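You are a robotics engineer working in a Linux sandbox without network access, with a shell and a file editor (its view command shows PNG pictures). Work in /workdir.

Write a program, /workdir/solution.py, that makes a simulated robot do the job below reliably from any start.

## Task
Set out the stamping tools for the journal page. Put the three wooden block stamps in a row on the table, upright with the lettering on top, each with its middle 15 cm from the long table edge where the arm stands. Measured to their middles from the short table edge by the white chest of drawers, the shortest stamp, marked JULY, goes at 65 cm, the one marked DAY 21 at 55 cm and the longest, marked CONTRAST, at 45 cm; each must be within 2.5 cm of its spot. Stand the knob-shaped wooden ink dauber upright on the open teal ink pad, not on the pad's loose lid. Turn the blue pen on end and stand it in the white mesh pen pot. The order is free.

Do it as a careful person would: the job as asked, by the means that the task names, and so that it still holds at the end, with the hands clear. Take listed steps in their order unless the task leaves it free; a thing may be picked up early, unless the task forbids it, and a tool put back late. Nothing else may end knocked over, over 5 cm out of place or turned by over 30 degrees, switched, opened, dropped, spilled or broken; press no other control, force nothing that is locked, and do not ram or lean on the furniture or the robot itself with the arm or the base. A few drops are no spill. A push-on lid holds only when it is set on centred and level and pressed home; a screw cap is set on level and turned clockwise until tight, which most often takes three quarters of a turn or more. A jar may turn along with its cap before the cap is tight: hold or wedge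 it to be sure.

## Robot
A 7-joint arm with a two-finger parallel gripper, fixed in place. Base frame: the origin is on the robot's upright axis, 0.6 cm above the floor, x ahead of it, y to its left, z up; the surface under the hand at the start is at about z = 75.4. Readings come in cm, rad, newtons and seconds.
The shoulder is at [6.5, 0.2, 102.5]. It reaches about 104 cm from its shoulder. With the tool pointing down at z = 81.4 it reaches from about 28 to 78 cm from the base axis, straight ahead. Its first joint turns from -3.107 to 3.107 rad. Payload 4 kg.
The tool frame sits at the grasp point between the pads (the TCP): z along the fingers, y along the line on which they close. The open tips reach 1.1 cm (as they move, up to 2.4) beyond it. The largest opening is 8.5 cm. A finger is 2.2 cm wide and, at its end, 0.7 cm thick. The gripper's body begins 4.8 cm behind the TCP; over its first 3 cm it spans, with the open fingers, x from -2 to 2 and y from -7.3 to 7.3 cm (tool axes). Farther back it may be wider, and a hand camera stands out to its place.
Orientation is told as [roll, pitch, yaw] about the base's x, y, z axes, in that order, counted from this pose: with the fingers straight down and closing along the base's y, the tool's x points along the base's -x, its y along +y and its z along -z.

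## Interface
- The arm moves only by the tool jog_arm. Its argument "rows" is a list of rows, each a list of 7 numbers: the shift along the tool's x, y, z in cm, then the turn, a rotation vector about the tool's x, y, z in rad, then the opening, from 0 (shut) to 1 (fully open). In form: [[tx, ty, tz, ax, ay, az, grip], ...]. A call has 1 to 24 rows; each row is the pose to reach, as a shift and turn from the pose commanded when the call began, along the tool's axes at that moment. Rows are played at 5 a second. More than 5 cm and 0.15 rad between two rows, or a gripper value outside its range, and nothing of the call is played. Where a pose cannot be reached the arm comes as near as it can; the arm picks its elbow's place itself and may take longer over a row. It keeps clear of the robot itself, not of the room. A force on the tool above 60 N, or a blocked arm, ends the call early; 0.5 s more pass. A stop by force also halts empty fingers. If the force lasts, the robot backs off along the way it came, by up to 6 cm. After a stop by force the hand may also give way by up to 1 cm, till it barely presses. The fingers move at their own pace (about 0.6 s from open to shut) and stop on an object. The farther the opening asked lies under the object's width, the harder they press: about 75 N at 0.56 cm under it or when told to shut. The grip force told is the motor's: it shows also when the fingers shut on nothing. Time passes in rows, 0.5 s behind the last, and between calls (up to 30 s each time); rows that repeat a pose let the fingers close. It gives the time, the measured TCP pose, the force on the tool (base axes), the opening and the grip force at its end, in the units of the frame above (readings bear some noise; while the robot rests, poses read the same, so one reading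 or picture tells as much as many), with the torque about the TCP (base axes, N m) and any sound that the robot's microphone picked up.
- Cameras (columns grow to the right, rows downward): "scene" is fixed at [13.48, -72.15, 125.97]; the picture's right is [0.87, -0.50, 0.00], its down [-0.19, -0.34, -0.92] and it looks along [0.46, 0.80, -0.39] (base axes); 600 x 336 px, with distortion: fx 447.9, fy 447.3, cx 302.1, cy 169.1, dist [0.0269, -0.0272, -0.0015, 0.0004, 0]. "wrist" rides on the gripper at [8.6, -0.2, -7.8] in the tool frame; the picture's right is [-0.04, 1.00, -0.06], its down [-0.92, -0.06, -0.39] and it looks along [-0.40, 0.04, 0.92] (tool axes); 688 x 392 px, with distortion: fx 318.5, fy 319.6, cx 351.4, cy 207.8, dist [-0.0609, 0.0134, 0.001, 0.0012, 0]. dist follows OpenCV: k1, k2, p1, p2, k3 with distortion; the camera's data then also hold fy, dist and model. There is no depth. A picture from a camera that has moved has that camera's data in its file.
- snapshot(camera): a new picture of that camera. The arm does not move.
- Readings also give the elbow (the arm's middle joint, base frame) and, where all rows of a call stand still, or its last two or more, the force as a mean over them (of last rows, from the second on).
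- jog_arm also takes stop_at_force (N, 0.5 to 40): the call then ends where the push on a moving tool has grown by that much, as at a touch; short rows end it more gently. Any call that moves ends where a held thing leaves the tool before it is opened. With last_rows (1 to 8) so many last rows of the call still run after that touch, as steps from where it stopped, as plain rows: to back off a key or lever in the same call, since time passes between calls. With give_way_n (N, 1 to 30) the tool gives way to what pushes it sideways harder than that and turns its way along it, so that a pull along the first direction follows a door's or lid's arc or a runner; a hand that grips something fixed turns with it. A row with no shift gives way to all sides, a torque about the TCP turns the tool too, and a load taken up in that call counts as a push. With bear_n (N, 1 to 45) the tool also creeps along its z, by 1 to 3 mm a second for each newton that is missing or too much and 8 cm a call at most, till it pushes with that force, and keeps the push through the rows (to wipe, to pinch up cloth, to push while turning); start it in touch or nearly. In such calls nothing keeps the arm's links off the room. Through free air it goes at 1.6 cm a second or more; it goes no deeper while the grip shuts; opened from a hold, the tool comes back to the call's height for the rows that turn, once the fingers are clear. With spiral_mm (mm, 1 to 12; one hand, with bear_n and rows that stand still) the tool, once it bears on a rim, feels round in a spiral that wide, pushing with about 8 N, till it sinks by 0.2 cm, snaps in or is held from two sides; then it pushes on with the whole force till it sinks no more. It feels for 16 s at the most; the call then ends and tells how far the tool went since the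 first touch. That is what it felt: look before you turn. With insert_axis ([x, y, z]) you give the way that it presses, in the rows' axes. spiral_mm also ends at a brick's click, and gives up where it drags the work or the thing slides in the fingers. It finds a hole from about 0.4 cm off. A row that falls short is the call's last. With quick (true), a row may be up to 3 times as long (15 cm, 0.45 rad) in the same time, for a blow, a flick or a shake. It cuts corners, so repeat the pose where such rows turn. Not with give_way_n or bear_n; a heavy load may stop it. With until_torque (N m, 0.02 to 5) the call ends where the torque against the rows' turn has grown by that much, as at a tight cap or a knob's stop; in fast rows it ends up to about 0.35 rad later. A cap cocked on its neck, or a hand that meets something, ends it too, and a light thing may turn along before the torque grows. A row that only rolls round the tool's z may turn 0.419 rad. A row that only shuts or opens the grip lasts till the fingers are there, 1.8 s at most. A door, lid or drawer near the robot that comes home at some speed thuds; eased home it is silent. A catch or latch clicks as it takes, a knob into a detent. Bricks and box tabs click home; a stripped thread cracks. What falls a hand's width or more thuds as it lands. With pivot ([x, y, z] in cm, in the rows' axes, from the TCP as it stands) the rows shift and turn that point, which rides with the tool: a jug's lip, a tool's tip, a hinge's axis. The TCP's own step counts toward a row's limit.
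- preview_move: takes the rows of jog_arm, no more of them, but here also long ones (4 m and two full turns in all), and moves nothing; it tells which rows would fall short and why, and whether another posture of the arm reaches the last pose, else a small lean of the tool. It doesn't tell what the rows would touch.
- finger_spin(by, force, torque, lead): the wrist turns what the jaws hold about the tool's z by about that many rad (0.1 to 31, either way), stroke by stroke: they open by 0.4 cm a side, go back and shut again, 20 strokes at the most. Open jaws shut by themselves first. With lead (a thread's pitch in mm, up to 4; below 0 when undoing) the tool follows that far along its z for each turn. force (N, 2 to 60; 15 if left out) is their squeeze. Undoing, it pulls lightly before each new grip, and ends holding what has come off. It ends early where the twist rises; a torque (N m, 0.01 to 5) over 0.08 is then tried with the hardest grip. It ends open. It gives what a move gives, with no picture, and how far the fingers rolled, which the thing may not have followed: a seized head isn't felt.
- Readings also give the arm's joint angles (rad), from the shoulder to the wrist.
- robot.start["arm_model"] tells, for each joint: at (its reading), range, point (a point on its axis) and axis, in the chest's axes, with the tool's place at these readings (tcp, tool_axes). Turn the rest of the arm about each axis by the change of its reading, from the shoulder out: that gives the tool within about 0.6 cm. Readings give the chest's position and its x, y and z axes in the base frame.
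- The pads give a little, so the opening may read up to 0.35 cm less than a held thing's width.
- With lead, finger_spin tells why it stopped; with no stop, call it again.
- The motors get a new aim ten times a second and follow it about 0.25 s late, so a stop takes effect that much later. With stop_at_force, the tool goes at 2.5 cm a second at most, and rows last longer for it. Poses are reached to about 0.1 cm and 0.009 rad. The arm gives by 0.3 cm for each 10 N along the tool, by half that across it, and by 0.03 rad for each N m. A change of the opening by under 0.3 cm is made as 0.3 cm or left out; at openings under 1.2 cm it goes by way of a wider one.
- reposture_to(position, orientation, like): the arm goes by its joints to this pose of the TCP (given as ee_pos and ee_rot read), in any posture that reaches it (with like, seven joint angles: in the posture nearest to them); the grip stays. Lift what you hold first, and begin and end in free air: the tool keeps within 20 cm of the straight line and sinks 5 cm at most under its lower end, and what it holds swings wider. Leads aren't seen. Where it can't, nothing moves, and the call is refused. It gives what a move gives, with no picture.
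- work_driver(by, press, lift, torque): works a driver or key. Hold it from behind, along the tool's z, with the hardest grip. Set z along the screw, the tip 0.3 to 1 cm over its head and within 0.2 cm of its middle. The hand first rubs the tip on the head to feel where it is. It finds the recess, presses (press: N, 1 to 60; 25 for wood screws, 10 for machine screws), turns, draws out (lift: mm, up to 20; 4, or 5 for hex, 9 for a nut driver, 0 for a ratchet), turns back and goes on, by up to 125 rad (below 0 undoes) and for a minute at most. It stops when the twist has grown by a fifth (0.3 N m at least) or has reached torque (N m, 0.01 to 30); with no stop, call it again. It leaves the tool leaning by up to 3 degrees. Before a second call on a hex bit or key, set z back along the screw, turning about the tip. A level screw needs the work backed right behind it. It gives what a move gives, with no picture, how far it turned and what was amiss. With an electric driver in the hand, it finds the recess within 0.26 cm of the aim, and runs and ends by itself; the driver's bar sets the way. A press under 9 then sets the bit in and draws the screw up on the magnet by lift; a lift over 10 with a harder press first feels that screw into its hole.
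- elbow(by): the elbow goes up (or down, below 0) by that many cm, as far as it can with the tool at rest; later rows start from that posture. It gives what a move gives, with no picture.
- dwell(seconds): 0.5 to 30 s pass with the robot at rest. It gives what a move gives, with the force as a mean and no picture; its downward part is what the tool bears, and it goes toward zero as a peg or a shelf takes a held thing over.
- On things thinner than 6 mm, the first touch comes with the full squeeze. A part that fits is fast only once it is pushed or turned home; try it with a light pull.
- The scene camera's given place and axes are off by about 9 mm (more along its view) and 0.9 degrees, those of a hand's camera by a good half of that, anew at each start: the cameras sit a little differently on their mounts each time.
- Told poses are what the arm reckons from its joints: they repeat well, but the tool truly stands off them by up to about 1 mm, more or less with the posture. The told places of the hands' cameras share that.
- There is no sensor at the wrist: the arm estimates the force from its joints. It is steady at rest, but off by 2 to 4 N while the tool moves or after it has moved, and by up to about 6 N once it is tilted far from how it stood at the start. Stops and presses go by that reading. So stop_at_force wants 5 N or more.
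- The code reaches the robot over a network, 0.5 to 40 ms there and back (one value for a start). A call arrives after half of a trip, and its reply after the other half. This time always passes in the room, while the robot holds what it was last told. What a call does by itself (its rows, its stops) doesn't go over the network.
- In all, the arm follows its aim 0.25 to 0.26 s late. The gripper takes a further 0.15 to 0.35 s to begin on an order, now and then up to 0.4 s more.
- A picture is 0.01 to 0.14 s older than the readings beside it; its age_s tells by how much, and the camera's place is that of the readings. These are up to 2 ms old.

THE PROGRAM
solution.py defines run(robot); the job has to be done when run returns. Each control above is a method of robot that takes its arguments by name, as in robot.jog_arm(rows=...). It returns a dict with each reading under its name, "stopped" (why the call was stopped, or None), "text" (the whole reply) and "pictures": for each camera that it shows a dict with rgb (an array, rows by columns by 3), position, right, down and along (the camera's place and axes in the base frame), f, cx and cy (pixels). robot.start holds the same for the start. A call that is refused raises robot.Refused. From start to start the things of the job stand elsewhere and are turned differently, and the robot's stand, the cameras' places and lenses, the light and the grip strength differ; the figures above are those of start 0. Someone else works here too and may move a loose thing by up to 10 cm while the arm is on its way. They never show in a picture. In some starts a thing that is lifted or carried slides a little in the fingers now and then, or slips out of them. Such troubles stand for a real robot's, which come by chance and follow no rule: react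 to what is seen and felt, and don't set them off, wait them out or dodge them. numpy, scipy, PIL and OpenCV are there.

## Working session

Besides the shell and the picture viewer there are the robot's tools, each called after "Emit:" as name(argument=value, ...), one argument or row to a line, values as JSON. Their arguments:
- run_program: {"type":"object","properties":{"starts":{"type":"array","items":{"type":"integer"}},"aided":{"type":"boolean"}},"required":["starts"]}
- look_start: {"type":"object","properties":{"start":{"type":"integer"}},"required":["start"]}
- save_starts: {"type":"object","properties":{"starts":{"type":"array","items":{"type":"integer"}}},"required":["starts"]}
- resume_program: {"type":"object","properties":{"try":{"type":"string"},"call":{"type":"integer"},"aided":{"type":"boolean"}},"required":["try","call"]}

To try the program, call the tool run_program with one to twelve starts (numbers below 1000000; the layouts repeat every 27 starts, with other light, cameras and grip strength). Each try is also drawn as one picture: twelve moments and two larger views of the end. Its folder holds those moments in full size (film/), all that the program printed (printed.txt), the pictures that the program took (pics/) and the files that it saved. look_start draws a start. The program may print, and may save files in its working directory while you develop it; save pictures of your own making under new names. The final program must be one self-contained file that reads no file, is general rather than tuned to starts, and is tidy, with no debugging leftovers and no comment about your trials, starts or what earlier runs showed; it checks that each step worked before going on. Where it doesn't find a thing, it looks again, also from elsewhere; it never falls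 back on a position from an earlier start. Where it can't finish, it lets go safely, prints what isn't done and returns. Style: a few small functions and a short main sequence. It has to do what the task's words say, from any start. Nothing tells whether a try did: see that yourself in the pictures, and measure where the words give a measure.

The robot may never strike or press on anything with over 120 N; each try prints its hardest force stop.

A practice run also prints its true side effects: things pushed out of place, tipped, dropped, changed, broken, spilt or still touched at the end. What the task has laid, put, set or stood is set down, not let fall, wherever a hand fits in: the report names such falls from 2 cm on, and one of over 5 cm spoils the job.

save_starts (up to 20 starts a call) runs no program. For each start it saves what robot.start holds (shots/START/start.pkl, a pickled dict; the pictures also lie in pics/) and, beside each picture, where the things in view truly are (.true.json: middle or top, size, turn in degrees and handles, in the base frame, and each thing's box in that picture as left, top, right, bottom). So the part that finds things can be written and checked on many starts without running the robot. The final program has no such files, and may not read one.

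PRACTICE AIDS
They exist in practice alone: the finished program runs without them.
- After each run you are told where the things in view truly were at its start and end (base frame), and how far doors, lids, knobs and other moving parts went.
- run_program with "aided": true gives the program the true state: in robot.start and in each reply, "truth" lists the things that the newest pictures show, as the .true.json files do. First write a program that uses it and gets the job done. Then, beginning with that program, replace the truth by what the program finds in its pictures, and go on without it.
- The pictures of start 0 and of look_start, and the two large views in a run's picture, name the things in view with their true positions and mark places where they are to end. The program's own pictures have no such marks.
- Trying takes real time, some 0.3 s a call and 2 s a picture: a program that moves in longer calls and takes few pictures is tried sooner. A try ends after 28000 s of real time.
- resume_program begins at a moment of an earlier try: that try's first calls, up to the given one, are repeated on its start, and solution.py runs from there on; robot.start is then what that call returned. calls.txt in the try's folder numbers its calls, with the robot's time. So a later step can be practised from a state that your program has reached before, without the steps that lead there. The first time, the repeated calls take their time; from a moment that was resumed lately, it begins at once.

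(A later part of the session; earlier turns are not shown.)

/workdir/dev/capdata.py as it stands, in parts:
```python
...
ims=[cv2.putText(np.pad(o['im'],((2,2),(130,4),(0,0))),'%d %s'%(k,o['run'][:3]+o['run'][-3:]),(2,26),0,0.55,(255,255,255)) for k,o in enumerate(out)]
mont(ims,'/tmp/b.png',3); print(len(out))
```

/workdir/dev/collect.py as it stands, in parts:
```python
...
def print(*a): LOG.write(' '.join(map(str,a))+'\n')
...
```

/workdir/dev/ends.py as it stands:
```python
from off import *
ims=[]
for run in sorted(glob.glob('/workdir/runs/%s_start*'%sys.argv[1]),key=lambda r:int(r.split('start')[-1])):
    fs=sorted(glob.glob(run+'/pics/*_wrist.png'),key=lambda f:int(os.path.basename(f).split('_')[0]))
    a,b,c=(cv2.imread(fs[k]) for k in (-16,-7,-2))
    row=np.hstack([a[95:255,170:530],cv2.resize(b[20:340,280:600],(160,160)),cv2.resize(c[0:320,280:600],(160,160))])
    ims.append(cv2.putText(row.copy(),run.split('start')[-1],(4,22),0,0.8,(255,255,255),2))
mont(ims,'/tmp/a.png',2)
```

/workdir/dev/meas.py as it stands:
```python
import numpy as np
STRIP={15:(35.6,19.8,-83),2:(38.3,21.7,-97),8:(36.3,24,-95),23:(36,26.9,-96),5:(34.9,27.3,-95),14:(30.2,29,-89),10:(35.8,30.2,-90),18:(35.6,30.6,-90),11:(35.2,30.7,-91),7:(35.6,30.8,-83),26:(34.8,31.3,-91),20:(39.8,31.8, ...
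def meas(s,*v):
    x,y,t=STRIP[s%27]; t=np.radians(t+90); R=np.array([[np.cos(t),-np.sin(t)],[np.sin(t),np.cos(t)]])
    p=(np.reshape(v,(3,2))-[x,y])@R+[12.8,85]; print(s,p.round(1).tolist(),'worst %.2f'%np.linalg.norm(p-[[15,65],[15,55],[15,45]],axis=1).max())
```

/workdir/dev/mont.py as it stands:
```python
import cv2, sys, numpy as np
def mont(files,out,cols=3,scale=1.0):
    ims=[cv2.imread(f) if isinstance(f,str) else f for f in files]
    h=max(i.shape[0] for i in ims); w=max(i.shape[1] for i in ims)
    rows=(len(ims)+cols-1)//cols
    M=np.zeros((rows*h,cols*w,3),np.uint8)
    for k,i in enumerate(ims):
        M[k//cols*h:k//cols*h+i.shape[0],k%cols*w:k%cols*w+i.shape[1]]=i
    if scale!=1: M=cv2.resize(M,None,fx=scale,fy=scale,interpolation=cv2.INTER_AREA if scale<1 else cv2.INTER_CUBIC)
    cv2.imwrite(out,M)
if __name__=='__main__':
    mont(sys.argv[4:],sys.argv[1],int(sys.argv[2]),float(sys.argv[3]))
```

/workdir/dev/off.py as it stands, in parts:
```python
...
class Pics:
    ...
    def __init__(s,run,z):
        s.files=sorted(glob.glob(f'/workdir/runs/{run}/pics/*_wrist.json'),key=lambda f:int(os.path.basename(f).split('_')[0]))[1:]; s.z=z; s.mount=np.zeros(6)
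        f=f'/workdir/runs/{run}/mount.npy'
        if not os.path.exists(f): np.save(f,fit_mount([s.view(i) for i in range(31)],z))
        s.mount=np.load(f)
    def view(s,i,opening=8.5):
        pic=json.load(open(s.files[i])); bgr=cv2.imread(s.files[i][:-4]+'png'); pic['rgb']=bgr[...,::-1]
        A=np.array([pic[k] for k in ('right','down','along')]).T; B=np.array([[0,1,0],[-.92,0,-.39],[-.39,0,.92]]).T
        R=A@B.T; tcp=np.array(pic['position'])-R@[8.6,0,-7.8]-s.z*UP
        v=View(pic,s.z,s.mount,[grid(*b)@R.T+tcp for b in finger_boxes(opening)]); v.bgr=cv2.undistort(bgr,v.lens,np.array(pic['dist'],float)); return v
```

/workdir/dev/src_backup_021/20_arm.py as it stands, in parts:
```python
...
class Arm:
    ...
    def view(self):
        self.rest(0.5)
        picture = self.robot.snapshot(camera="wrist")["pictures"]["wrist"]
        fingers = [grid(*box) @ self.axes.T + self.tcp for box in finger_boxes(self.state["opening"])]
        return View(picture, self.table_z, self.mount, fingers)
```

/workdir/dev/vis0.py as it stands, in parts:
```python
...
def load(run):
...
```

View /tmp/a.png

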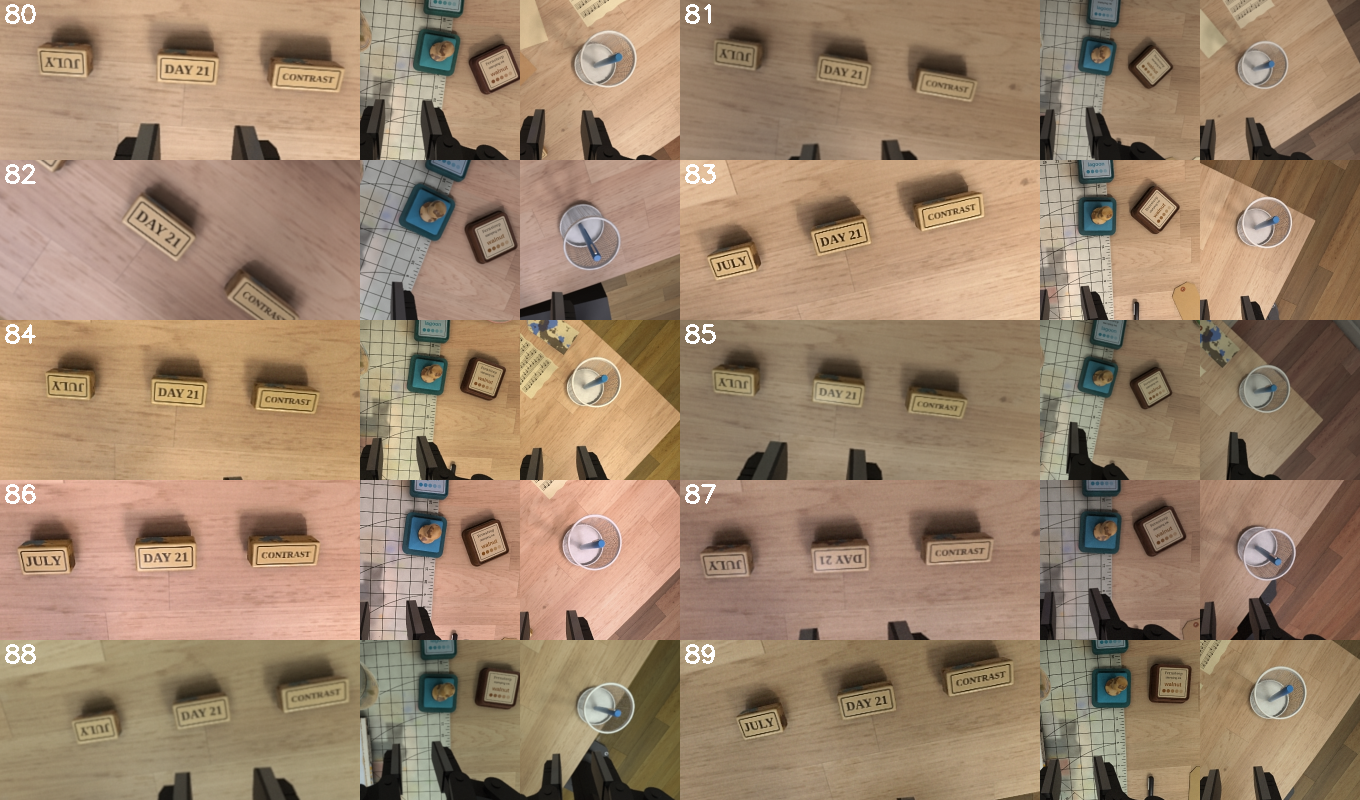

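Emit:
run_program(
  starts=[90,91,92,93,94,95,96,97,98,99],
)

```text
start 90: the program ran to its end; ended at 761 s after 483 calls; force stops 0; side effects: none; picture: runs/023_start90/film.png
truly, at the start (base frame, cm): rubber stamp middle [72.7, -22.9, 77.6], turned -38.0 degrees; craft table front strip top [33.8, 33.5, 76.3], turned -88.0 degrees; rubber stamp middle [73.3, 0.1, 77.6], turned -83.0 degrees; rubber stamp middle [74.2, -9.4, 77.6], turned -95.0 degrees; ink dauber middle [64.4, 9.9, 79.9], turned -135.0 degrees; teal ink pad middle [84.8, 9.9, 77.3], turned 178.0 degrees; fineliner pen middle [59.1, -2.4, 76.8], turned 95.0 degrees; pen pot middle [41.8, -40.7, 81.2], turned -54.0 degrees
truly, at the end (base frame, cm): rubber stamp middle [36.9, 13.6, 77.6], turned 92.0 degrees; rubber stamp middle [37.5, 3.5, 77.6], turned -88.0 degrees; rubber stamp middle [38.0, -6.5, 77.6], turned -87.0 degrees; ink dauber middle [84.7, 9.8, 81.4], turned -137.0 degrees; teal ink pad middle [84.9, 9.9, 77.3], turned 178.0 degrees; fineliner pen middle [41.7, -40.7, 83.0], turned 3.0 degrees; pen pot middle [41.8, -40.7, 81.2], turned -54.0 degrees; pen cap middle [41.8, -40.7, 88.3], turned 3.0 degrees; chipboard tag middle [56.3, -18.9, 76.4], turned -108.0 degrees; sheet music scrap middle [60.2, -34.5, 76.3], its own corners [[54.0, -30.0, 76.3], [54.3, -39.5, 76.3], [66.4, -38.9, 76.3], [66.0, -29.5, 76.3]], 100% lying open; blotted tag middle [60.0, -44.0, 76.4], turned -84.0 degrees; chipboard tag middle [64.0, -11.2, 76.4], turned -104.0 degrees; fineliner pen middle [58.5, 1.3, 76.8], turned 90.0 degrees; pen cap middle [63.8, 1.4, 76.8], turned 90.0 degrees
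truly, parts that move: white paint lid turns from 0 (shut) to 150 (open) degrees: -0 at the start, -0 to -0 on the way, -0 at the end; orange paint lid turns from 0 (shut) to 150 (open) degrees: -0 at the start, -0 to -0 on the way, -0 at the end; mint paint lid turns from 0 (shut) to 150 (open) degrees: -0 at the start, -0 to -0 on the way, -0 at the end; teal paint lid turns from 0 (shut) to 150 (open) degrees: -0 at the start, -0 to -0 on the way, -0 at the end; blue paint lid turns from 0 (shut) to 150 (open) degrees: 125 at the start, 125 to 125 on the way, 125 at the end; yellow paint lid turns from 0 (shut) to 150 (open) degrees: -0 at the start, -0 to -0 on the way, -0 at the end; heat tool switch turns from -12 (shut) to 12 (open) degrees: -12 at the start, -12 to -12 on the way, -12 at the end; journal cover turns from 180 (shut) to 0 (open) degrees: 0.1 at the start, 0.1 to 0.1 on the way, 0.1 at the end
JULY: it seems to have moved; looking again
All is set out.

start 91: the program ran to its end; ended at 745 s after 451 calls; force stops 0; side effects: none; picture: runs/023_start91/film.png
truly, at the start (base frame, cm): rubber stamp middle [71.9, -28.0, 78.2], turned -40.0 degrees; craft table front strip top [35.8, 30.2, 76.9], turned -90.0 degrees; rubber stamp middle [73.6, -5.0, 78.2], turned -85.0 degrees; rubber stamp middle [74.0, -14.5, 78.2], turned -97.0 degrees; ink dauber middle [78.3, 6.5, 80.5], turned 9.0 degrees; teal ink pad middle [85.6, 4.2, 77.9], turned 175.0 degrees; fineliner pen middle [59.3, -6.8, 77.4], turned 93.0 degrees; pen pot middle [33.6, -23.1, 81.8], turned -37.0 degrees; white paint lid middle [56.5, 29.2, 78.9], turned to -0.0 degrees (shut 0.0, open 150.0); orange paint lid middle [56.4, 32.2, 78.9], turned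 to -0.0 degrees (shut 0.0, open 150.0); blue paint lid middle [58.5, 35.2, 79.7], turned to 125.0 degrees (shut 0.0, open 150.0); mint paint lid middle [56.3, 38.1, 78.9], turned to -0.0 degrees (shut 0.0, open 150.0); bright paint strip middle [56.4, 36.6, 78.0], turned -90.0 degrees; teal paint lid middle [56.3, 41.1, 78.9], turned to -0.0 degrees (shut 0.0, open 150.0); yellow paint lid middle [56.3, 44.1, 78.9], turned to -0.0 degrees (shut 0.0, open 150.0)
truly, at the end (base frame, cm): rubber stamp middle [38.2, 10.3, 78.2], turned 89.0 degrees; craft table front strip top [35.8, 30.2, 76.9], turned -90.0 degrees; rubber stamp middle [38.2, 0.1, 78.2], turned -91.0 degrees; rubber stamp middle [38.0, -9.9, 78.2], turned -92.0 degrees; ink dauber middle [85.6, 4.2, 82.0], turned 7.0 degrees; teal ink pad middle [85.7, 4.2, 77.9], turned 175.0 degrees; fineliner pen middle [33.6, -23.1, 83.6], turned -19.0 degrees; pen pot middle [33.6, -23.1, 81.8], turned -37.0 degrees; pen cap middle [33.6, -23.1, 88.9], turned -19.0 degrees; chipboard tag middle [55.8, -16.7, 77.0], turned -102.0 degrees; chipboard tag middle [60.6, -27.1, 77.0], turned -49.0 degrees; sheet music scrap middle [58.8, -38.9, 76.9], its own corners [[52.9, -34.1, 76.9], [52.7, -43.6, 76.9], [64.8, -43.6, 76.9], [64.9, -34.2, 76.9]], 100% lying open; fineliner pen middle [58.9, -3.2, 77.4], turned 88.0 degrees; blotted tag middle [63.0, -48.3, 77.0], turned -92.0 degrees; pen cap middle [64.2, -3.3, 77.4], turned 88.0 degrees
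truly, parts that move: white paint lid turns from 0 (shut) to 150 (open) degrees: -0 at the start, -0 to -0 on the way, -0 at the end; orange paint lid turns from 0 (shut) to 150 (open) degrees: -0 at the start, -0 to -0 on the way, -0 at the end; blue paint lid turns from 0 (shut) to 150 (open) degrees: 125 at the start, 125 to 125 on the way, 125 at the end; mint paint lid turns from 0 (shut) to 150 (open) degrees: -0 at the start, -0 to -0 on the way, -0 at the end; teal paint lid turns from 0 (shut) to 150 (open) degrees: -0 at the start, -0 to -0 on the way, -0 at the end; yellow paint lid turns from 0 (shut) to 150 (open) degrees: -0 at the start, -0 to -0 on the way, -0 at the end; heat tool switch turns from -12 (shut) to 12 (open) degrees: -12 at the start, -12 to -12 on the way, -12 at the end; journal cover turns from 180 (shut) to 0 (open) degrees: 0.1 at the start, 0.1 to 0.1 on the way, 0.1 at the end
All is set out.

start 92: the program ran to its end; ended at 850 s after 528 calls; force stops 0; side effects: none; picture: runs/023_start92/film.png
truly, at the start (base frame, cm): rubber stamp middle [70.4, -28.2, 76.4], turned -41.0 degrees; craft table front strip top [35.2, 30.7, 75.2], turned -91.0 degrees; rubber stamp middle [72.4, -5.2, 76.4], turned -86.0 degrees; rubber stamp middle [72.7, -14.7, 76.4], turned -98.0 degrees; ink dauber middle [55.5, 15.3, 78.8], turned 144.0 degrees; teal ink pad middle [84.6, 3.8, 76.2], turned 174.0 degrees; fineliner pen middle [58.1, -6.8, 75.6], turned 92.0 degrees; pen pot middle [27.4, -35.4, 80.1], turned 116.0 degrees; white paint lid middle [55.8, 29.3, 77.2], turned to -0.0 degrees (shut 0.0, open 150.0); orange paint lid middle [55.8, 32.3, 77.2], turned to -0.0 degrees (shut 0.0, open 150.0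); blue paint lid middle [58.0, 35.2, 78.0], turned to 125.0 degrees (shut 0.0, open 150.0); mint paint lid middle [55.8, 38.2, 77.2], turned to -0.0 degrees (shut 0.0, open 150.0); bright paint strip middle [55.9, 36.7, 76.3], turned -91.0 degrees; doodle page middle [69.9, 26.7, 77.5], its own corners [[59.1, 33.9, 77.6], [58.9, 19.6, 77.5], [80.8, 19.2, 77.5], [80.7, 34.2, 77.6]], 100% lying open; junk journal middle [70.4, 27.3, 76.7], turned -91.0 degrees; teal paint lid middle [55.8, 41.2, 77.2], turned to -0.0 degrees (shut 0.0, open 150.0)
truly, at the end (base frame, cm): rubber stamp middle [37.3, 10.3, 76.4], turned 89.0 degrees; craft table front strip top [35.2, 30.7, 75.2], turned -91.0 degrees; rubber stamp middle [37.1, 0.4, 76.4], turned -92.0 degrees; rubber stamp middle [36.8, -9.6, 76.4], turned -90.0 degrees; ink dauber middle [84.4, 3.8, 80.2], turned 130.0 degrees; teal ink pad middle [84.8, 3.8, 76.2], turned 174.0 degrees; fineliner pen middle [27.5, -35.4, 81.9], turned -20.0 degrees; pen pot middle [27.4, -35.4, 80.1], turned 116.0 degrees; pen cap middle [27.5, -35.5, 87.2], turned -20.0 degrees; chipboard tag middle [52.6, -28.0, 75.3], turned -127.0 degrees; sheet music scrap middle [57.1, -38.9, 75.2], its own corners [[51.2, -34.0, 75.2], [50.9, -43.5, 75.2], [63.0, -43.7, 75.2], [63.2, -34.3, 75.2]], 100% lying open; chipboard tag middle [60.5, -16.3, 75.3], turned -109.0 degrees; blotted tag middle [57.8, -48.3, 75.3], turned -81.0 degrees; fineliner pen middle [57.7, -3.1, 75.6], turned 87.0 degrees; pen cap middle [63.0, -3.3, 75.6], turned 87.0 degrees
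truly, parts that move: white paint lid turns from 0 (shut) to 150 (open) degrees: -0 at the start, -0 to -0 on the way, -0 at the end; orange paint lid turns from 0 (shut) to 150 (open) degrees: -0 at the start, -0 to -0 on the way, -0 at the end; blue paint lid turns from 0 (shut) to 150 (open) degrees: 125 at the start, 125 to 125 on the way, 125 at the end; mint paint lid turns from 0 (shut) to 150 (open) degrees: -0 at the start, -0 to -0 on the way, -0 at the end; teal paint lid turns from 0 (shut) to 150 (open) degrees: -0 at the start, -0 to -0 on the way, -0 at the end; yellow paint lid turns from 0 (shut) to 150 (open) degrees: -0 at the start, -0 to -0 on the way, -0 at the end; heat tool switch turns from -12 (shut) to 12 (open) degrees: -12 at the start, -12 to -12 on the way, -12 at the end; journal cover turns from 180 (shut) to 0 (open) degrees: 0.1 at the start, 0.1 to 0.1 on the way, 0.1 at the end
DAY 21: it seems to have moved; looking again
All is set out.

start 93: the program ran to its end; ended at 734 s after 449 calls; force stops 0; side effects: none; picture: runs/023_start93/film.png
truly, at the start (base frame, cm): rubber stamp middle [68.9, -16.6, 77.0], turned -39.0 degrees; craft table front strip top [31.4, 40.7, 75.7], turned -89.0 degrees; rubber stamp middle [70.0, 6.5, 77.0], turned -84.0 degrees; rubber stamp middle [70.7, -3.0, 77.0], turned -96.0 degrees; ink dauber middle [63.5, 25.3, 79.3], turned 126.0 degrees; teal ink pad middle [81.8, 16.0, 76.8], turned 177.0 degrees; fineliner pen middle [55.8, 4.3, 76.2], turned 94.0 degrees; pen pot middle [35.2, -19.7, 80.6], turned 104.0 degrees; white paint lid middle [52.0, 40.2, 77.7], turned to -0.0 degrees (shut 0.0, open 150.0)
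truly, at the end (base frame, cm): rubber stamp middle [34.2, 20.8, 77.0], turned 91.0 degrees; rubber stamp middle [34.3, 10.8, 77.0], turned -89.0 degrees; rubber stamp middle [34.6, 0.8, 77.0], turned -89.0 degrees; ink dauber middle [81.8, 15.9, 80.8], turned 114.0 degrees; teal ink pad middle [81.8, 16.0, 76.8], turned 177.0 degrees; fineliner pen middle [35.2, -19.7, 82.4], turned -12.0 degrees; pen pot middle [35.2, -19.7, 80.6], turned 104.0 degrees; pen cap middle [35.3, -19.7, 87.8], turned -12.0 degrees; sheet music scrap middle [56.1, -27.8, 75.8], its own corners [[50.1, -23.2, 75.8], [50.1, -32.7, 75.8], [62.2, -32.3, 75.8], [62.1, -23.0, 75.8]], 100% lying open; chipboard tag middle [52.7, -14.7, 75.8], turned -92.0 degrees; blotted tag middle [55.1, -38.2, 75.8], turned -81.0 degrees; chipboard tag middle [60.0, -6.0, 75.8], turned -104.0 degrees
truly, parts that move: white paint lid turns from 0 (shut) to 150 (open) degrees: -0 at the start, -0 to -0 on the way, -0 at the end; orange paint lid turns from 0 (shut) to 150 (open) degrees: -0 at the start, -0 to -0 on the way, -0 at the end; blue paint lid turns from 0 (shut) to 150 (open) degrees: 125 at the start, 125 to 125 on the way, 125 at the end; mint paint lid turns from 0 (shut) to 150 (open) degrees: -0 at the start, -0 to -0 on the way, -0 at the end; teal paint lid turns from 0 (shut) to 150 (open) degrees: -0 at the start, -0 to -0 on the way, -0 at the end; yellow paint lid turns from 0 (shut) to 150 (open) degrees: -0 at the start, -0 to -0 on the way, -0 at the end; heat tool switch turns from -12 (shut) to 12 (open) degrees: -12 at the start, -12 to -12 on the way, -12 at the end; pale blue paint lid turns from 0 (shut) to 150 (open) degrees: -0 at the start, -0 to -0 on the way, -0 at the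 end
All is set out.

start 94: the program ran to its end; ended at 1586 s after 1005 calls; force stops 0; side effects: none; picture: runs/023_start94/film.png
truly, at the start (base frame, cm): rubber stamp middle [70.9, -20.6, 78.0], turned -36.0 degrees; craft table front strip top [30.6, 34.8, 76.8], turned -86.0 degrees; rubber stamp middle [70.8, 2.4, 78.0], turned -81.0 degrees; rubber stamp middle [72.0, -7.0, 78.0], turned -93.0 degrees; ink dauber middle [51.6, 13.2, 80.4], turned -72.0 degrees; teal ink pad middle [82.2, 12.5, 77.8], turned 179.0 degrees; fineliner pen middle [56.8, -0.4, 77.2], turned 97.0 degrees; pen pot middle [37.3, -22.8, 81.7], turned 37.0 degrees; fineliner pen middle [56.0, 3.2, 77.2], turned 92.0 degrees; chipboard tag middle [51.6, -11.8, 76.9], turned -86.0 degrees; pen cap middle [61.4, 3.5, 77.2], turned 92.0 degrees; pen cap middle [62.1, 0.3, 77.2], turned 97.0 degrees
truly, at the end (base frame, cm): rubber stamp middle [34.3, 15.1, 78.0], turned 94.0 degrees; rubber stamp middle [35.0, 5.0, 78.0], turned -86.0 degrees; rubber stamp middle [35.6, -5.0, 78.0], turned -86.0 degrees; ink dauber middle [81.8, 12.9, 81.8], turned -141.0 degrees; teal ink pad middle [82.2, 12.4, 77.8], turned 179.0 degrees; fineliner pen middle [37.4, -22.7, 83.5], turned -15.0 degrees; pen pot middle [37.3, -22.8, 81.7], turned 37.0 degrees; pen cap middle [37.4, -22.7, 88.8], turned -15.0 degrees; chipboard tag middle [57.2, -21.1, 76.9], turned -66.0 degrees; sheet music scrap middle [58.6, -32.5, 76.8], its own corners [[52.3, -28.1, 76.8], [52.8, -37.6, 76.8], [64.9, -36.7, 76.8], [64.3, -27.3, 76.8]], 100% lying open; chipboard tag middle [51.6, -11.8, 76.9], turned -86.0 degrees; blotted tag middle [58.8, -42.8, 76.9], turned -97.0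 degrees; fineliner pen middle [56.0, 3.2, 77.2], turned 92.0 degrees; pen cap middle [61.4, 3.5, 77.2], turned 92.0 degrees
truly, parts that move: white paint lid turns from 0 (shut) to 150 (open) degrees: -0 at the start, -0 to -0 on the way, -0 at the end; orange paint lid turns from 0 (shut) to 150 (open) degrees: -0 at the start, -0 to -0 on the way, -0 at the end; mint paint lid turns from 0 (shut) to 150 (open) degrees: -0 at the start, -0 to -0 on the way, -0 at the end; blue paint lid turns from 0 (shut) to 150 (open) degrees: 125 at the start, 125 to 125 on the way, 125 at the end; teal paint lid turns from 0 (shut) to 150 (open) degrees: -0 at the start, -0 to -0 on the way, -0 at the end; yellow paint lid turns from 0 (shut) to 150 (open) degrees: -0 at the start, -0 to -0 on the way, -0 at the end; heat tool switch turns from -12 (shut) to 12 (open) degrees: -12 at the start, -12 to -12 on the way, -12 at the end; pale blue paint lid turns from 0 (shut) to 150 (open) degrees: -0 at the start, -0 to -0 on the way, -0 at the end
DAY 21: it was lost on the way; looking again
DAY 21: it seems to have moved; looking again
dauber: it was lost on the way; looking again
dauber: it was lost on the way; looking again
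dauber: it was lost on the way; looking again
All is set out.

start 95: the program ran to its end; ended at 715 s after 449 calls; force stops 0; side effects: none; picture: runs/023_start95/film.png
truly, at the start (base frame, cm): rubber stamp middle [67.4, -28.6, 77.2], turned -39.0 degrees; craft table front strip top [30.2, 29.0, 76.0], turned -89.0 degrees; rubber stamp middle [68.6, -5.6, 77.2], turned -84.0 degrees; rubber stamp middle [69.3, -15.1, 77.2], turned -96.0 degrees; ink dauber middle [50.5, 16.4, 79.6], turned -86.0 degrees; teal ink pad middle [80.5, 3.9, 77.0], turned 176.0 degrees; fineliner pen middle [54.4, -7.6, 76.5], turned 94.0 degrees; pen pot middle [32.2, -26.0, 80.9], turned -27.0 degrees; white paint lid middle [50.9, 28.3, 78.0], turned to -0.0 degrees (shut 0.0, open 150.0); orange paint lid middle [50.8, 31.3, 78.0], turned to -0.0 degrees (shut 0.0, open 150.0); blue paint lid middle [52.8, 34.3, 78.8], turned to 125.0 degrees (shut 0.0, open 150.0); mint paint lid middle [50.6, 37.3, 78.0], turned to -0.0 degrees (shut 0.0, open 150.0); bright paint strip middle [50.7, 35.8, 77.1], turned -89.0 degrees; teal paint lid middle [50.5, 40.2, 78.0], turned to -0.0 degrees (shut 0.0, open 150.0); yellow paint lid middle [50.4, 43.2, 78.0], turned to -0.0 degrees (shut 0.0, open 150.0)
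truly, at the end (base frame, cm): rubber stamp middle [32.8, 8.9, 77.2], turned -89.0 degrees; craft table front strip top [30.2, 29.0, 76.0], turned -89.0 degrees; rubber stamp middle [32.9, -1.0, 77.2], turned -89.0 degrees; rubber stamp middle [33.1, -11.0, 77.2], turned -89.0 degrees; ink dauber middle [80.3, 3.9, 81.0], turned -102.0 degrees; teal ink pad middle [80.5, 3.9, 77.0], turned 176.0 degrees; fineliner pen middle [32.1, -26.1, 82.7], turned -10.0 degrees; pen pot middle [32.2, -26.0, 80.9], turned -27.0 degrees; pen cap middle [32.2, -26.1, 88.0], turned -10.0 degrees; chipboard tag middle [51.6, -28.8, 76.1], turned -94.0 degrees; chipboard tag middle [50.3, -18.1, 76.1], turned -98.0 degrees; sheet music scrap middle [54.5, -39.7, 76.0], its own corners [[48.5, -35.1, 76.0], [48.5, -44.6, 76.0], [60.6, -44.3, 76.0], [60.5, -34.9, 76.0]], 100% lying open; fineliner pen middle [53.9, -4.0, 76.5], turned 89.0 degrees; blotted tag middle [55.8, -49.0, 76.1], turned -83.0 degrees; pen cap middle [59.2, -4.0, 76.5], turned 89.0 degrees
truly, parts that move: white paint lid turns from 0 (shut) to 150 (open) degrees: -0 at the start, -0 to -0 on the way, -0 at the end; orange paint lid turns from 0 (shut) to 150 (open) degrees: -0 at the start, -0 to -0 on the way, -0 at the end; blue paint lid turns from 0 (shut) to 150 (open) degrees: 125 at the start, 125 to 125 on the way, 125 at the end; mint paint lid turns from 0 (shut) to 150 (open) degrees: -0 at the start, -0 to -0 on the way, -0 at the end; teal paint lid turns from 0 (shut) to 150 (open) degrees: -0 at the start, -0 to -0 on the way, -0 at the end; yellow paint lid turns from 0 (shut) to 150 (open) degrees: -0 at the start, -0 to -0 on the way, -0 at the end; heat tool switch turns from -12 (shut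) to 12 (open) degrees: -12 at the start, -12 to -12 on the way, -12 at the end; pale blue paint lid turns from 0 (shut) to 150 (open) degrees: -0 at the start, -0 to -0 on the way, -0 at the end
All is set out.

start 96: the program ran to its end; ended at 773 s after 482 calls; force stops 0; side effects: none; picture: runs/023_start96/film.png
truly, at the start (base frame, cm): rubber stamp middle [78.7, -33.5, 78.1], turned -33.0 degrees; craft table front strip top [35.6, 19.8, 76.8], turned -83.0 degrees; rubber stamp middle [77.5, -10.5, 78.1], turned -78.0 degrees; rubber stamp middle [79.1, -19.9, 78.1], turned -90.0 degrees; ink dauber middle [72.8, 5.5, 80.4], turned 153.0 degrees; teal ink pad middle [88.3, 0.1, 77.9], turned -178.0 degrees; fineliner pen middle [63.6, -14.0, 77.3], turned 100.0 degrees; pen pot middle [40.1, -40.5, 81.7], turned 45.0 degrees; fineliner pen middle [62.7, -10.4, 77.3], turned 95.0 degrees; chipboard tag middle [58.7, -25.5, 76.9], turned -74.0 degrees; pen cap middle [68.0, -9.9, 77.3], turned 95.0 degrees; pen cap middle [68.8, -13.0, 77.3], turned 100.0 degrees
truly, at the end (base frame, cm): rubber stamp middle [40.2, 0.1, 78.1], turned -84.0 degrees; craft table front strip top [35.6, 19.8, 76.8], turned -83.0 degrees; rubber stamp middle [41.5, -9.6, 78.1], turned -83.0 degrees; rubber stamp middle [42.7, -19.5, 78.1], turned -82.0 degrees; ink dauber middle [88.3, 0.2, 81.9], turned 149.0 degrees; teal ink pad middle [88.3, 0.2, 77.9], turned -178.0 degrees; fineliner pen middle [40.1, -40.3, 83.5], turned -12.0 degrees; pen pot middle [40.1, -40.5, 81.7], turned 45.0 degrees; pen cap middle [40.2, -40.3, 88.9], turned -12.0 degrees; chipboard tag middle [58.7, -25.5, 76.9], turned -74.0 degrees; chipboard tag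 middle [63.1, -36.8, 76.9], turned -84.0 degrees; fineliner pen middle [62.7, -10.4, 77.3], turned 95.0 degrees; pen cap middle [68.0, -9.9, 77.3], turned 95.0 degrees; sheet music scrap middle [67.1, -46.0, 76.9], its own corners [[60.6, -41.9, 76.9], [61.6, -51.4, 76.9], [73.6, -49.9, 76.9], [72.5, -40.5, 76.9]], 100% lying open
truly, parts that move: white paint lid turns from 0 (shut) to 150 (open) degrees: -0 at the start, -0 to -0 on the way, -0 at the end; orange paint lid turns from 0 (shut) to 150 (open) degrees: -0 at the start, -0 to -0 on the way, -0 at the end; blue paint lid turns from 0 (shut) to 150 (open) degrees: 125 at the start, 125 to 125 on the way, 125 at the end; mint paint lid turns from 0 (shut) to 150 (open) degrees: -0 at the start, -0 to -0 on the way, -0 at the end; teal paint lid turns from 0 (shut) to 150 (open) degrees: -0 at the start, -0 to -0 on the way, -0 at the end; yellow paint lid turns from 0 (shut) to 150 (open) degrees: -0 at the start, -0 to -0 on the way, -0 at the end; journal cover turns from 180 (shut) to 0 (open) degrees: 0.1 at the start, 0.1 to 0.1 on the way, 0.1 at the end; lilac paint lid turns from 0 (shut) to 150 (open) degrees: -0 at the start, -0 to -0 on the way, -0 at the end
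JULY: it seems to have moved; looking again
All is set out.

start 97: the program ran to its end; ended at 776 s after 484 calls; force stops 0; side effects: none; picture: runs/023_start97/film.png
truly, at the start (base frame, cm): rubber stamp middle [67.5, -17.3, 77.0], turned -47.0 degrees; craft table front strip top [38.1, 44.7, 75.8], turned -97.0 degrees; rubber stamp middle [71.7, 5.4, 77.0], turned -92.0 degrees; rubber stamp middle [71.1, -4.1, 77.0], turned -104.0 degrees; ink dauber middle [74.3, 22.6, 79.4], turned -173.0 degrees; teal ink pad middle [84.7, 13.2, 76.8], turned 169.0 degrees; fineliner pen middle [57.4, 5.2, 76.2], turned 86.0 degrees; pen pot middle [24.3, -26.4, 80.7], turned -123.0 degrees; chipboard tag middle [52.2, -12.3, 75.8], turned -36.0 degrees; chipboard tag middle [50.2, -2.0, 75.8], turned -64.0 degrees; sheet music scrap middle [53.3, -26.6, 75.8], its own corners [[47.9, -21.2, 75.8], [46.7, -30.6, 75.8], [58.7, -32.0, 75.8], [59.8, -22.6, 75.8]], 100% lying open; fineliner pen middle [57.3, 8.9, 76.2], turned 81.0 degrees
truly, at the end (base frame, cm): rubber stamp middle [38.1, 24.3, 77.0], turned 83.0 degrees; craft table front strip top [38.1, 44.7, 75.8], turned -97.0 degrees; rubber stamp middle [36.9, 14.3, 77.0], turned -97.0 degrees; rubber stamp middle [35.8, 4.5, 77.0], turned -97.0 degrees; teal ink pad middle [84.7, 13.2, 76.8], turned 169.0 degrees; fineliner pen middle [24.1, -26.5, 82.4], turned -34.0 degrees; pen pot middle [24.3, -26.4, 80.7], turned -123.0 degrees; pen cap middle [24.2, -26.6, 87.8], turned -34.0 degrees; sheet music scrap middle [53.3, -26.6, 75.8], its own corners [[47.9, -21.2, 75.8], [46.7, -30.6, 75.8], [58.7, -32.0, 75.8], [59.8, -22.6, 75.8]], 100% lying open; blotted tag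 middle [55.6, -36.6, 75.8], turned -90.0 degrees; chipboard tag middle [52.2, -12.3, 75.8], turned -36.0 degrees; chipboard tag middle [50.2, -2.0, 75.8], turned -64.0 degrees; heat tool switch middle [82.0, -30.6, 80.8], turned to -12.0 degrees (shut -12.0, open 12.0); heat tool middle [80.9, -30.2, 78.1], turned 158.0 degrees
truly, parts that move: heat tool switch turns from -12 (shut) to 12 (open) degrees: -12 at the start, -12 to -12 on the way, -12 at the end; white paint lid turns from 0 (shut) to 150 (open) degrees: -0 at the start, -0 to -0 on the way, -0 at the end; orange paint lid turns from 0 (shut) to 150 (open) degrees: -0 at the start, -0 to -0 on the way, -0 at the end; blue paint lid turns from 0 (shut) to 150 (open) degrees: 125 at the start, 125 to 125 on the way, 125 at the end; mint paint lid turns from 0 (shut) to 150 (open) degrees: -0 at the start, -0 to -0 on the way, -0 at the end; teal paint lid turns from 0 (shut) to 150 (open) degrees: -0 at the start, -0 to -0 on the way, -0 at the end; yellow paint lid turns from 0 (shut) to 150 (open) degrees: -0 at the start, -0 to -0 on the way, -0 at the end; pale blue paint lid turns from 0 (shut) to 150 (open) degrees: -0 at the start, -0 to -0 on the way, -0 at the end
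DAY 21: it seems to have moved; looking again
All is set out.

start 98: the program ran to its end; ended at 737 s after 449 calls; force stops 0; side effects: none; picture: runs/023_start98/film.png
truly, at the start (base frame, cm): rubber stamp middle [68.7, -36.6, 78.1], turned -46.0 degrees; craft table front strip top [38.0, 24.6, 76.9], turned -96.0 degrees; rubber stamp middle [72.4, -13.9, 78.1], turned -91.0 degrees; rubber stamp middle [72.0, -23.4, 78.1], turned -103.0 degrees; ink dauber middle [58.8, 6.2, 80.5], turned 79.0 degrees; teal ink pad middle [85.2, -5.8, 77.9], turned 170.0 degrees; fineliner pen middle [58.1, -14.3, 77.3], turned 87.0 degrees; pen pot middle [30.4, -26.8, 81.8], turned -8.0 degrees
truly, at the end (base frame, cm): rubber stamp middle [38.3, 4.5, 78.1], turned 85.0 degrees; rubber stamp middle [37.2, -5.4, 78.1], turned -95.0 degrees; rubber stamp middle [36.3, -15.4, 78.1], turned -96.0 degrees; ink dauber middle [85.2, -5.8, 81.9], turned 69.0 degrees; teal ink pad middle [85.3, -5.7, 77.9], turned 170.0 degrees; fineliner pen middle [30.2, -26.7, 83.6], turned -27.0 degrees; pen pot middle [30.4, -26.8, 81.8], turned -8.0 degrees; pen cap middle [30.3, -26.8, 88.9], turned -27.0 degrees; chipboard tag middle [51.1, -23.7, 77.0], turned -92.0 degrees; chipboard tag middle [53.9, -34.4, 77.0], turned -108.0 degrees; fineliner pen middle [57.9, -10.7, 77.3], turned 82.0 degrees; sheet music scrap middle [54.7, -46.3, 76.9], its own corners [[49.2, -41.0, 76.9], [48.2, -50.4, 76.9], [60.2, -51.5, 76.9], [61.1, -42.2, 76.9]], 100% lying open; pen cap middle [63.2, -11.3, 77.3], turned 82.0 degrees; blotted tag middle [58.7, -56.2, 77.0], turned -99.0 degrees
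truly, parts that move: white paint lid turns from 0 (shut) to 150 (open) degrees: -0 at the start, -0 to -0 on the way, -0 at the end; orange paint lid turns from 0 (shut) to 150 (open) degrees: -0 at the start, -0 to -0 on the way, -0 at the end; yellow paint lid turns from 0 (shut) to 150 (open) degrees: -0 at the start, -0 to -0 on the way, -0 at the end; teal paint lid turns from 0 (shut) to 150 (open) degrees: -0 at the start, -0 to -0 on the way, -0 at the end; mint paint lid turns from 0 (shut) to 150 (open) degrees: -0 at the start, -0 to -0 on the way, -0 at the end; blue paint lid turns from 0 (shut) to 150 (open) degrees: 125 at the start, 125 to 125 on the way, 125 at the end; heat tool switch turns from -12 (shut) to 12 (open) degrees: -12 at the start, -12 to -12 on the way, -12 at the end; pale blue paint lid turns from 0 (shut) to 150 (open) degrees: -0 at the start, -0 to -0 on the way, -0 at the end
All is set out.

start 99: the program ran to its end; ended at 743 s after 447 calls; force stops 0; side effects: none; picture: runs/023_start99/film.png
truly, at the start (base frame, cm): rubber stamp middle [72.6, -27.1, 77.2], turned -40.0 degrees; craft table front strip top [35.6, 30.6, 76.0], turned -90.0 degrees; rubber stamp middle [73.9, -4.1, 77.2], turned -85.0 degrees; rubber stamp middle [74.5, -13.6, 77.2], turned -97.0 degrees; ink dauber middle [76.4, 13.8, 79.6], turned 22.0 degrees; teal ink pad middle [85.8, 5.3, 77.0], turned 176.0 degrees; fineliner pen middle [59.7, -6.1, 76.4], turned 93.0 degrees; pen pot middle [30.7, -38.2, 80.9], turned -85.0 degrees; fineliner pen middle [59.1, -2.5, 76.4], turned 88.0 degrees; chipboard tag middle [53.8, -15.5, 76.0], turned -121.0 degrees
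truly, at the end (base frame, cm): rubber stamp middle [38.1, 10.6, 77.2], turned 90.0 degrees; craft table front strip top [35.6, 30.6, 76.0], turned -90.0 degrees; rubber stamp middle [38.2, 0.5, 77.2], turned -90.0 degrees; rubber stamp middle [38.4, -9.5, 77.2], turned -90.0 degrees; ink dauber middle [85.8, 5.3, 81.0], turned 15.0 degrees; teal ink pad middle [85.8, 5.3, 77.0], turned 176.0 degrees; fineliner pen middle [30.6, -38.3, 82.6], turned -18.0 degrees; pen pot middle [30.7, -38.2, 80.9], turned -85.0 degrees; pen cap middle [30.7, -38.3, 88.0], turned -18.0 degrees; chipboard tag middle [53.8, -15.5, 76.0], turned -121.0 degrees; chipboard tag middle [61.6, -26.7, 76.0], turned -89.0 degrees; sheet music scrap middle [59.6, -38.2, 76.0], its own corners [[53.6, -33.5, 76.0], [53.6, -43.0, 76.0], [65.7, -42.8, 76.0], [65.6, -33.4, 76.0]], 100% lying open; blotted tag middle [62.5, -48.5, 76.0], turned -104.0 degrees; fineliner pen middle [59.1, -2.5, 76.4], turned 88.0 degrees; pen cap middle [64.5, -2.5, 76.4], turned 88.0 degrees
truly, parts that move: white paint lid turns from 0 (shut) to 150 (open) degrees: -0 at the start, -0 to -0 on the way, -0 at the end; mint paint lid turns from 0 (shut) to 150 (open) degrees: -0 at the start, -0 to -0 on the way, -0 at the end; orange paint lid turns from 0 (shut) to 150 (open) degrees: -0 at the start, -0 to -0 on the way, -0 at the end; teal paint lid turns from 0 (shut) to 150 (open) degrees: -0 at the start, -0 to -0 on the way, -0 at the end; yellow paint lid turns from 0 (shut) to 150 (open) degrees: -0 at the start, -0 to -0 on the way, -0 at the end; blue paint lid turns from 0 (shut) to 150 (open) degrees: 125 at the start, 125 to 125 on the way, 125 at the end; heat tool switch turns from -12 (shut)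 to 12 (open) degrees: -12 at the start, -12 to -12 on the way, -12 at the end; journal cover turns from 180 (shut) to 0 (open) degrees: 0.1 at the start, 0.1 to 0.1 on the way, 0.1 at the end
All is set out.
```

```bash
cd /workdir/dev && export OMP_NUM_THREADS=1 && sed -i 's/STRIP={/STRIP={17:(38,24.6,-96),/' meas.py && python3 - <<'EOF'
from meas import meas
meas(90,36.9,13.6,37.5,3.5,38,-6.5);meas(91,38.2,10.3,38.2,.1,38,-9.9);meas(92,37.3,10.3,37.1,.4,36.8,-9.6);meas(93,34.2,20.8,34.3,10.8,34.6,.8);meas(94,34.3,15.1,35,5,35.6,-5)
meas(95,32.8,8.9,32.9,-1,33.1,-11);meas(96,40.2,.1,41.5,-9.6,42.7,-19.5);meas(97,38.1,24.3,36.9,14.3,35.8,4.5);meas(98,38.3,4.5,37.2,-5.4,36.3,-15.4);meas(99,38.1,10.6,38.2,.5,38.4,-9.5)
EOF
sed -i 's/a\[95:255,170:530\]/cv2.resize(a[50:310,110:598],(300,160))/' ends.py && python3 ends.py 023 && cat > t94.py <<'EOF'
from off import *
run='023_start94'
files=sorted(glob.glob(f'/workdir/runs/{run}/pics/*_wrist.json'),key=lambda f:int(os.path.basename(f).split('_')[0]))[1:]
eyes=np.array([json.load(open(f))['position'] for f in files]); eyes[:,2]-=76.8
calls=[l.split() for l in open(f'/workdir/runs/{run}/calls.txt')]; snaps=[k for k,c in enumerate(calls) if c[3]=='snapshot']
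ims=[]
for i in range(35,len(eyes)):
    if snaps[i]-snaps[i-1]>5 and eyes[i-1,2]<22:
        print(i,eyes[i-1],'->',eyes[min(i+4,len(eyes)-1)],[c[0]+':'+c[1]+c[3][0] for c in calls[snaps[i-1]:snaps[i]]])
        for k in (i-1,i+4): ims.append(cv2.putText(cv2.imread(files[k][:-4]+'png'),str(k),(5,40),0,1.4,(255,255,255),3))
mont(ims,'/tmp/b.png',4,0.55)
EOF
python3 t94.py
```

```text
90 [[15.2, 65.0], [15.5, 54.9], [15.6, 44.9]] worst 0.61
91 [[15.2, 65.1], [15.2, 54.9], [15.0, 44.9]] worst 0.22
92 [[15.3, 64.6], [15.2, 54.7], [15.1, 44.7]] worst 0.44
93 [[15.4, 65.1], [15.3, 55.1], [15.4, 45.0]] worst 0.41
94 [[15.1, 65.0], [15.1, 54.9], [15.0, 44.8]] worst 0.17
95 [[15.0, 64.9], [15.0, 55.0], [15.0, 45.0]] worst 0.15
96 [[15.0, 64.9], [15.1, 55.1], [15.1, 45.1]] worst 0.14
97 [[15.3, 64.9], [15.3, 54.8], [15.4, 44.9]] worst 0.41
98 [[15.2, 65.0], [15.1, 55.1], [15.3, 45.0]] worst 0.29
99 [[15.3, 65.0], [15.4, 54.9], [15.6, 44.9]] worst 0.61
41 [ 75.71 -24.32  11.62] -> [40.17 18.06 28.26] ['137:238.6s', '138:240.2j', '139:245.8j', '140:250.4j', '141:251.7j', '142:254.3j', '143:255.4j', '144:257.0j', '145:260.8j', '146:261.9d']
53 [78.77  3.59  9.84] -> [43.74  6.65 28.  ] ['182:315.9s', '183:317.7j', '184:323.0j', '185:324.6j', '186:329.1d', '187:331.3j', '188:332.4d']
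71 [50.62 13.37  9.8 ] -> [43.92  6.56 28.18] ['244:415.6s', '245:417.4j', '246:419.8j', '247:421.2j', '248:423.6j', '249:424.7j', '250:426.5j', '251:428.9j', '252:429.9d']
83 [79.59 -7.51 10.04] -> [43.36 -6.34 28.19] ['288:484.1s', '289:485.7j', '290:491.0j', '291:492.3j', '292:494.6j', '293:495.7j', '294:497.3j', '295:499.7j', '296:500.8d']
100 [54.99 13.91 16.68] -> [61.02 13.52 28.  ] ['347:576.4s', '348:578.0j', '349:580.0j', '350:581.6j', '351:586.1d', '352:588.2j', '353:589.2d']
117 [57.92 13.6  10.88] -> [37.99 29.77 28.38] ['404:672.6s', '405:674.4j', '406:678.2j', '407:679.6j', '408:682.0j', '409:683.2j', '410:685.0j', '411:687.6j', '412:688.6d']
139 [70.74  1.2   9.5 ] -> [ 41.59 -25.84  34.08] ['478:795.8s', '479:797.4j', '480:802.8j', '481:805.2j', '482:809.9j', '483:812.6j', '484:813.8j', '485:815.3j', '486:817.5j', '487:823.9r', '488:825.9j', '489:826.9d']
171 [42.49 34.21 11.02] -> [63.01 -8.64 28.34] ['585:961.6s', '586:963.1j', '587:968.6j', '588:970.5j', '589:971.9j', '590:974.0j', '591:975.3j', '592:976.9j', '593:979.3j', '594:980.3d']
183 [60.46 -8.26 14.01] -> [62.99 -8.65 30.45] ['630:1032.0s', '631:1033.6j', '632:1039.2j', '633:1040.1j', '634:1041.5j', '635:1044.0j', '636:1045.3j', '637:1047.1j', '638:1052.3j', '639:1053.3d']
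196 [84.31 12.75 20.41] -> [62.77 -9.24 28.03] ['679:1109.3s', '680:1110.3j', '681:1112.2j', '682:1116.8j', '683:1117.9j', '684:1119.5j', '685:1120.7j', '686:1122.2j', '687:1126.8d', '688:1128.8j', '689:1129.9d']
208 [ 63.92 -11.61  16.9 ] -> [68.64 -4.66 28.04] ['725:1181.2s', '726:1182.8j', '727:1184.9j', '728:1186.9j', '729:1191.4d', '730:1193.5j', '731:1194.5d']
225 [60.83 -4.02 14.76] -> [ 41.68 -25.95  34.08] ['782:1265.2s', '783:1266.9j', '784:1273.2j', '785:1274.2j', '786:1275.5j', '787:1277.8j', '788:1279.1j', '789:1280.9j', '790:1286.3j', '791:1287.1j', '792:1288.1d']
258 [83.76 14.09 20.55] -> [81.76 12.34 31.94] ['894:1429.0s', '895:1430.0j', '896:1432.5j', '897:1434.0j', '898:1435.5j', '899:1438.1j', '900:1439.2d']
```

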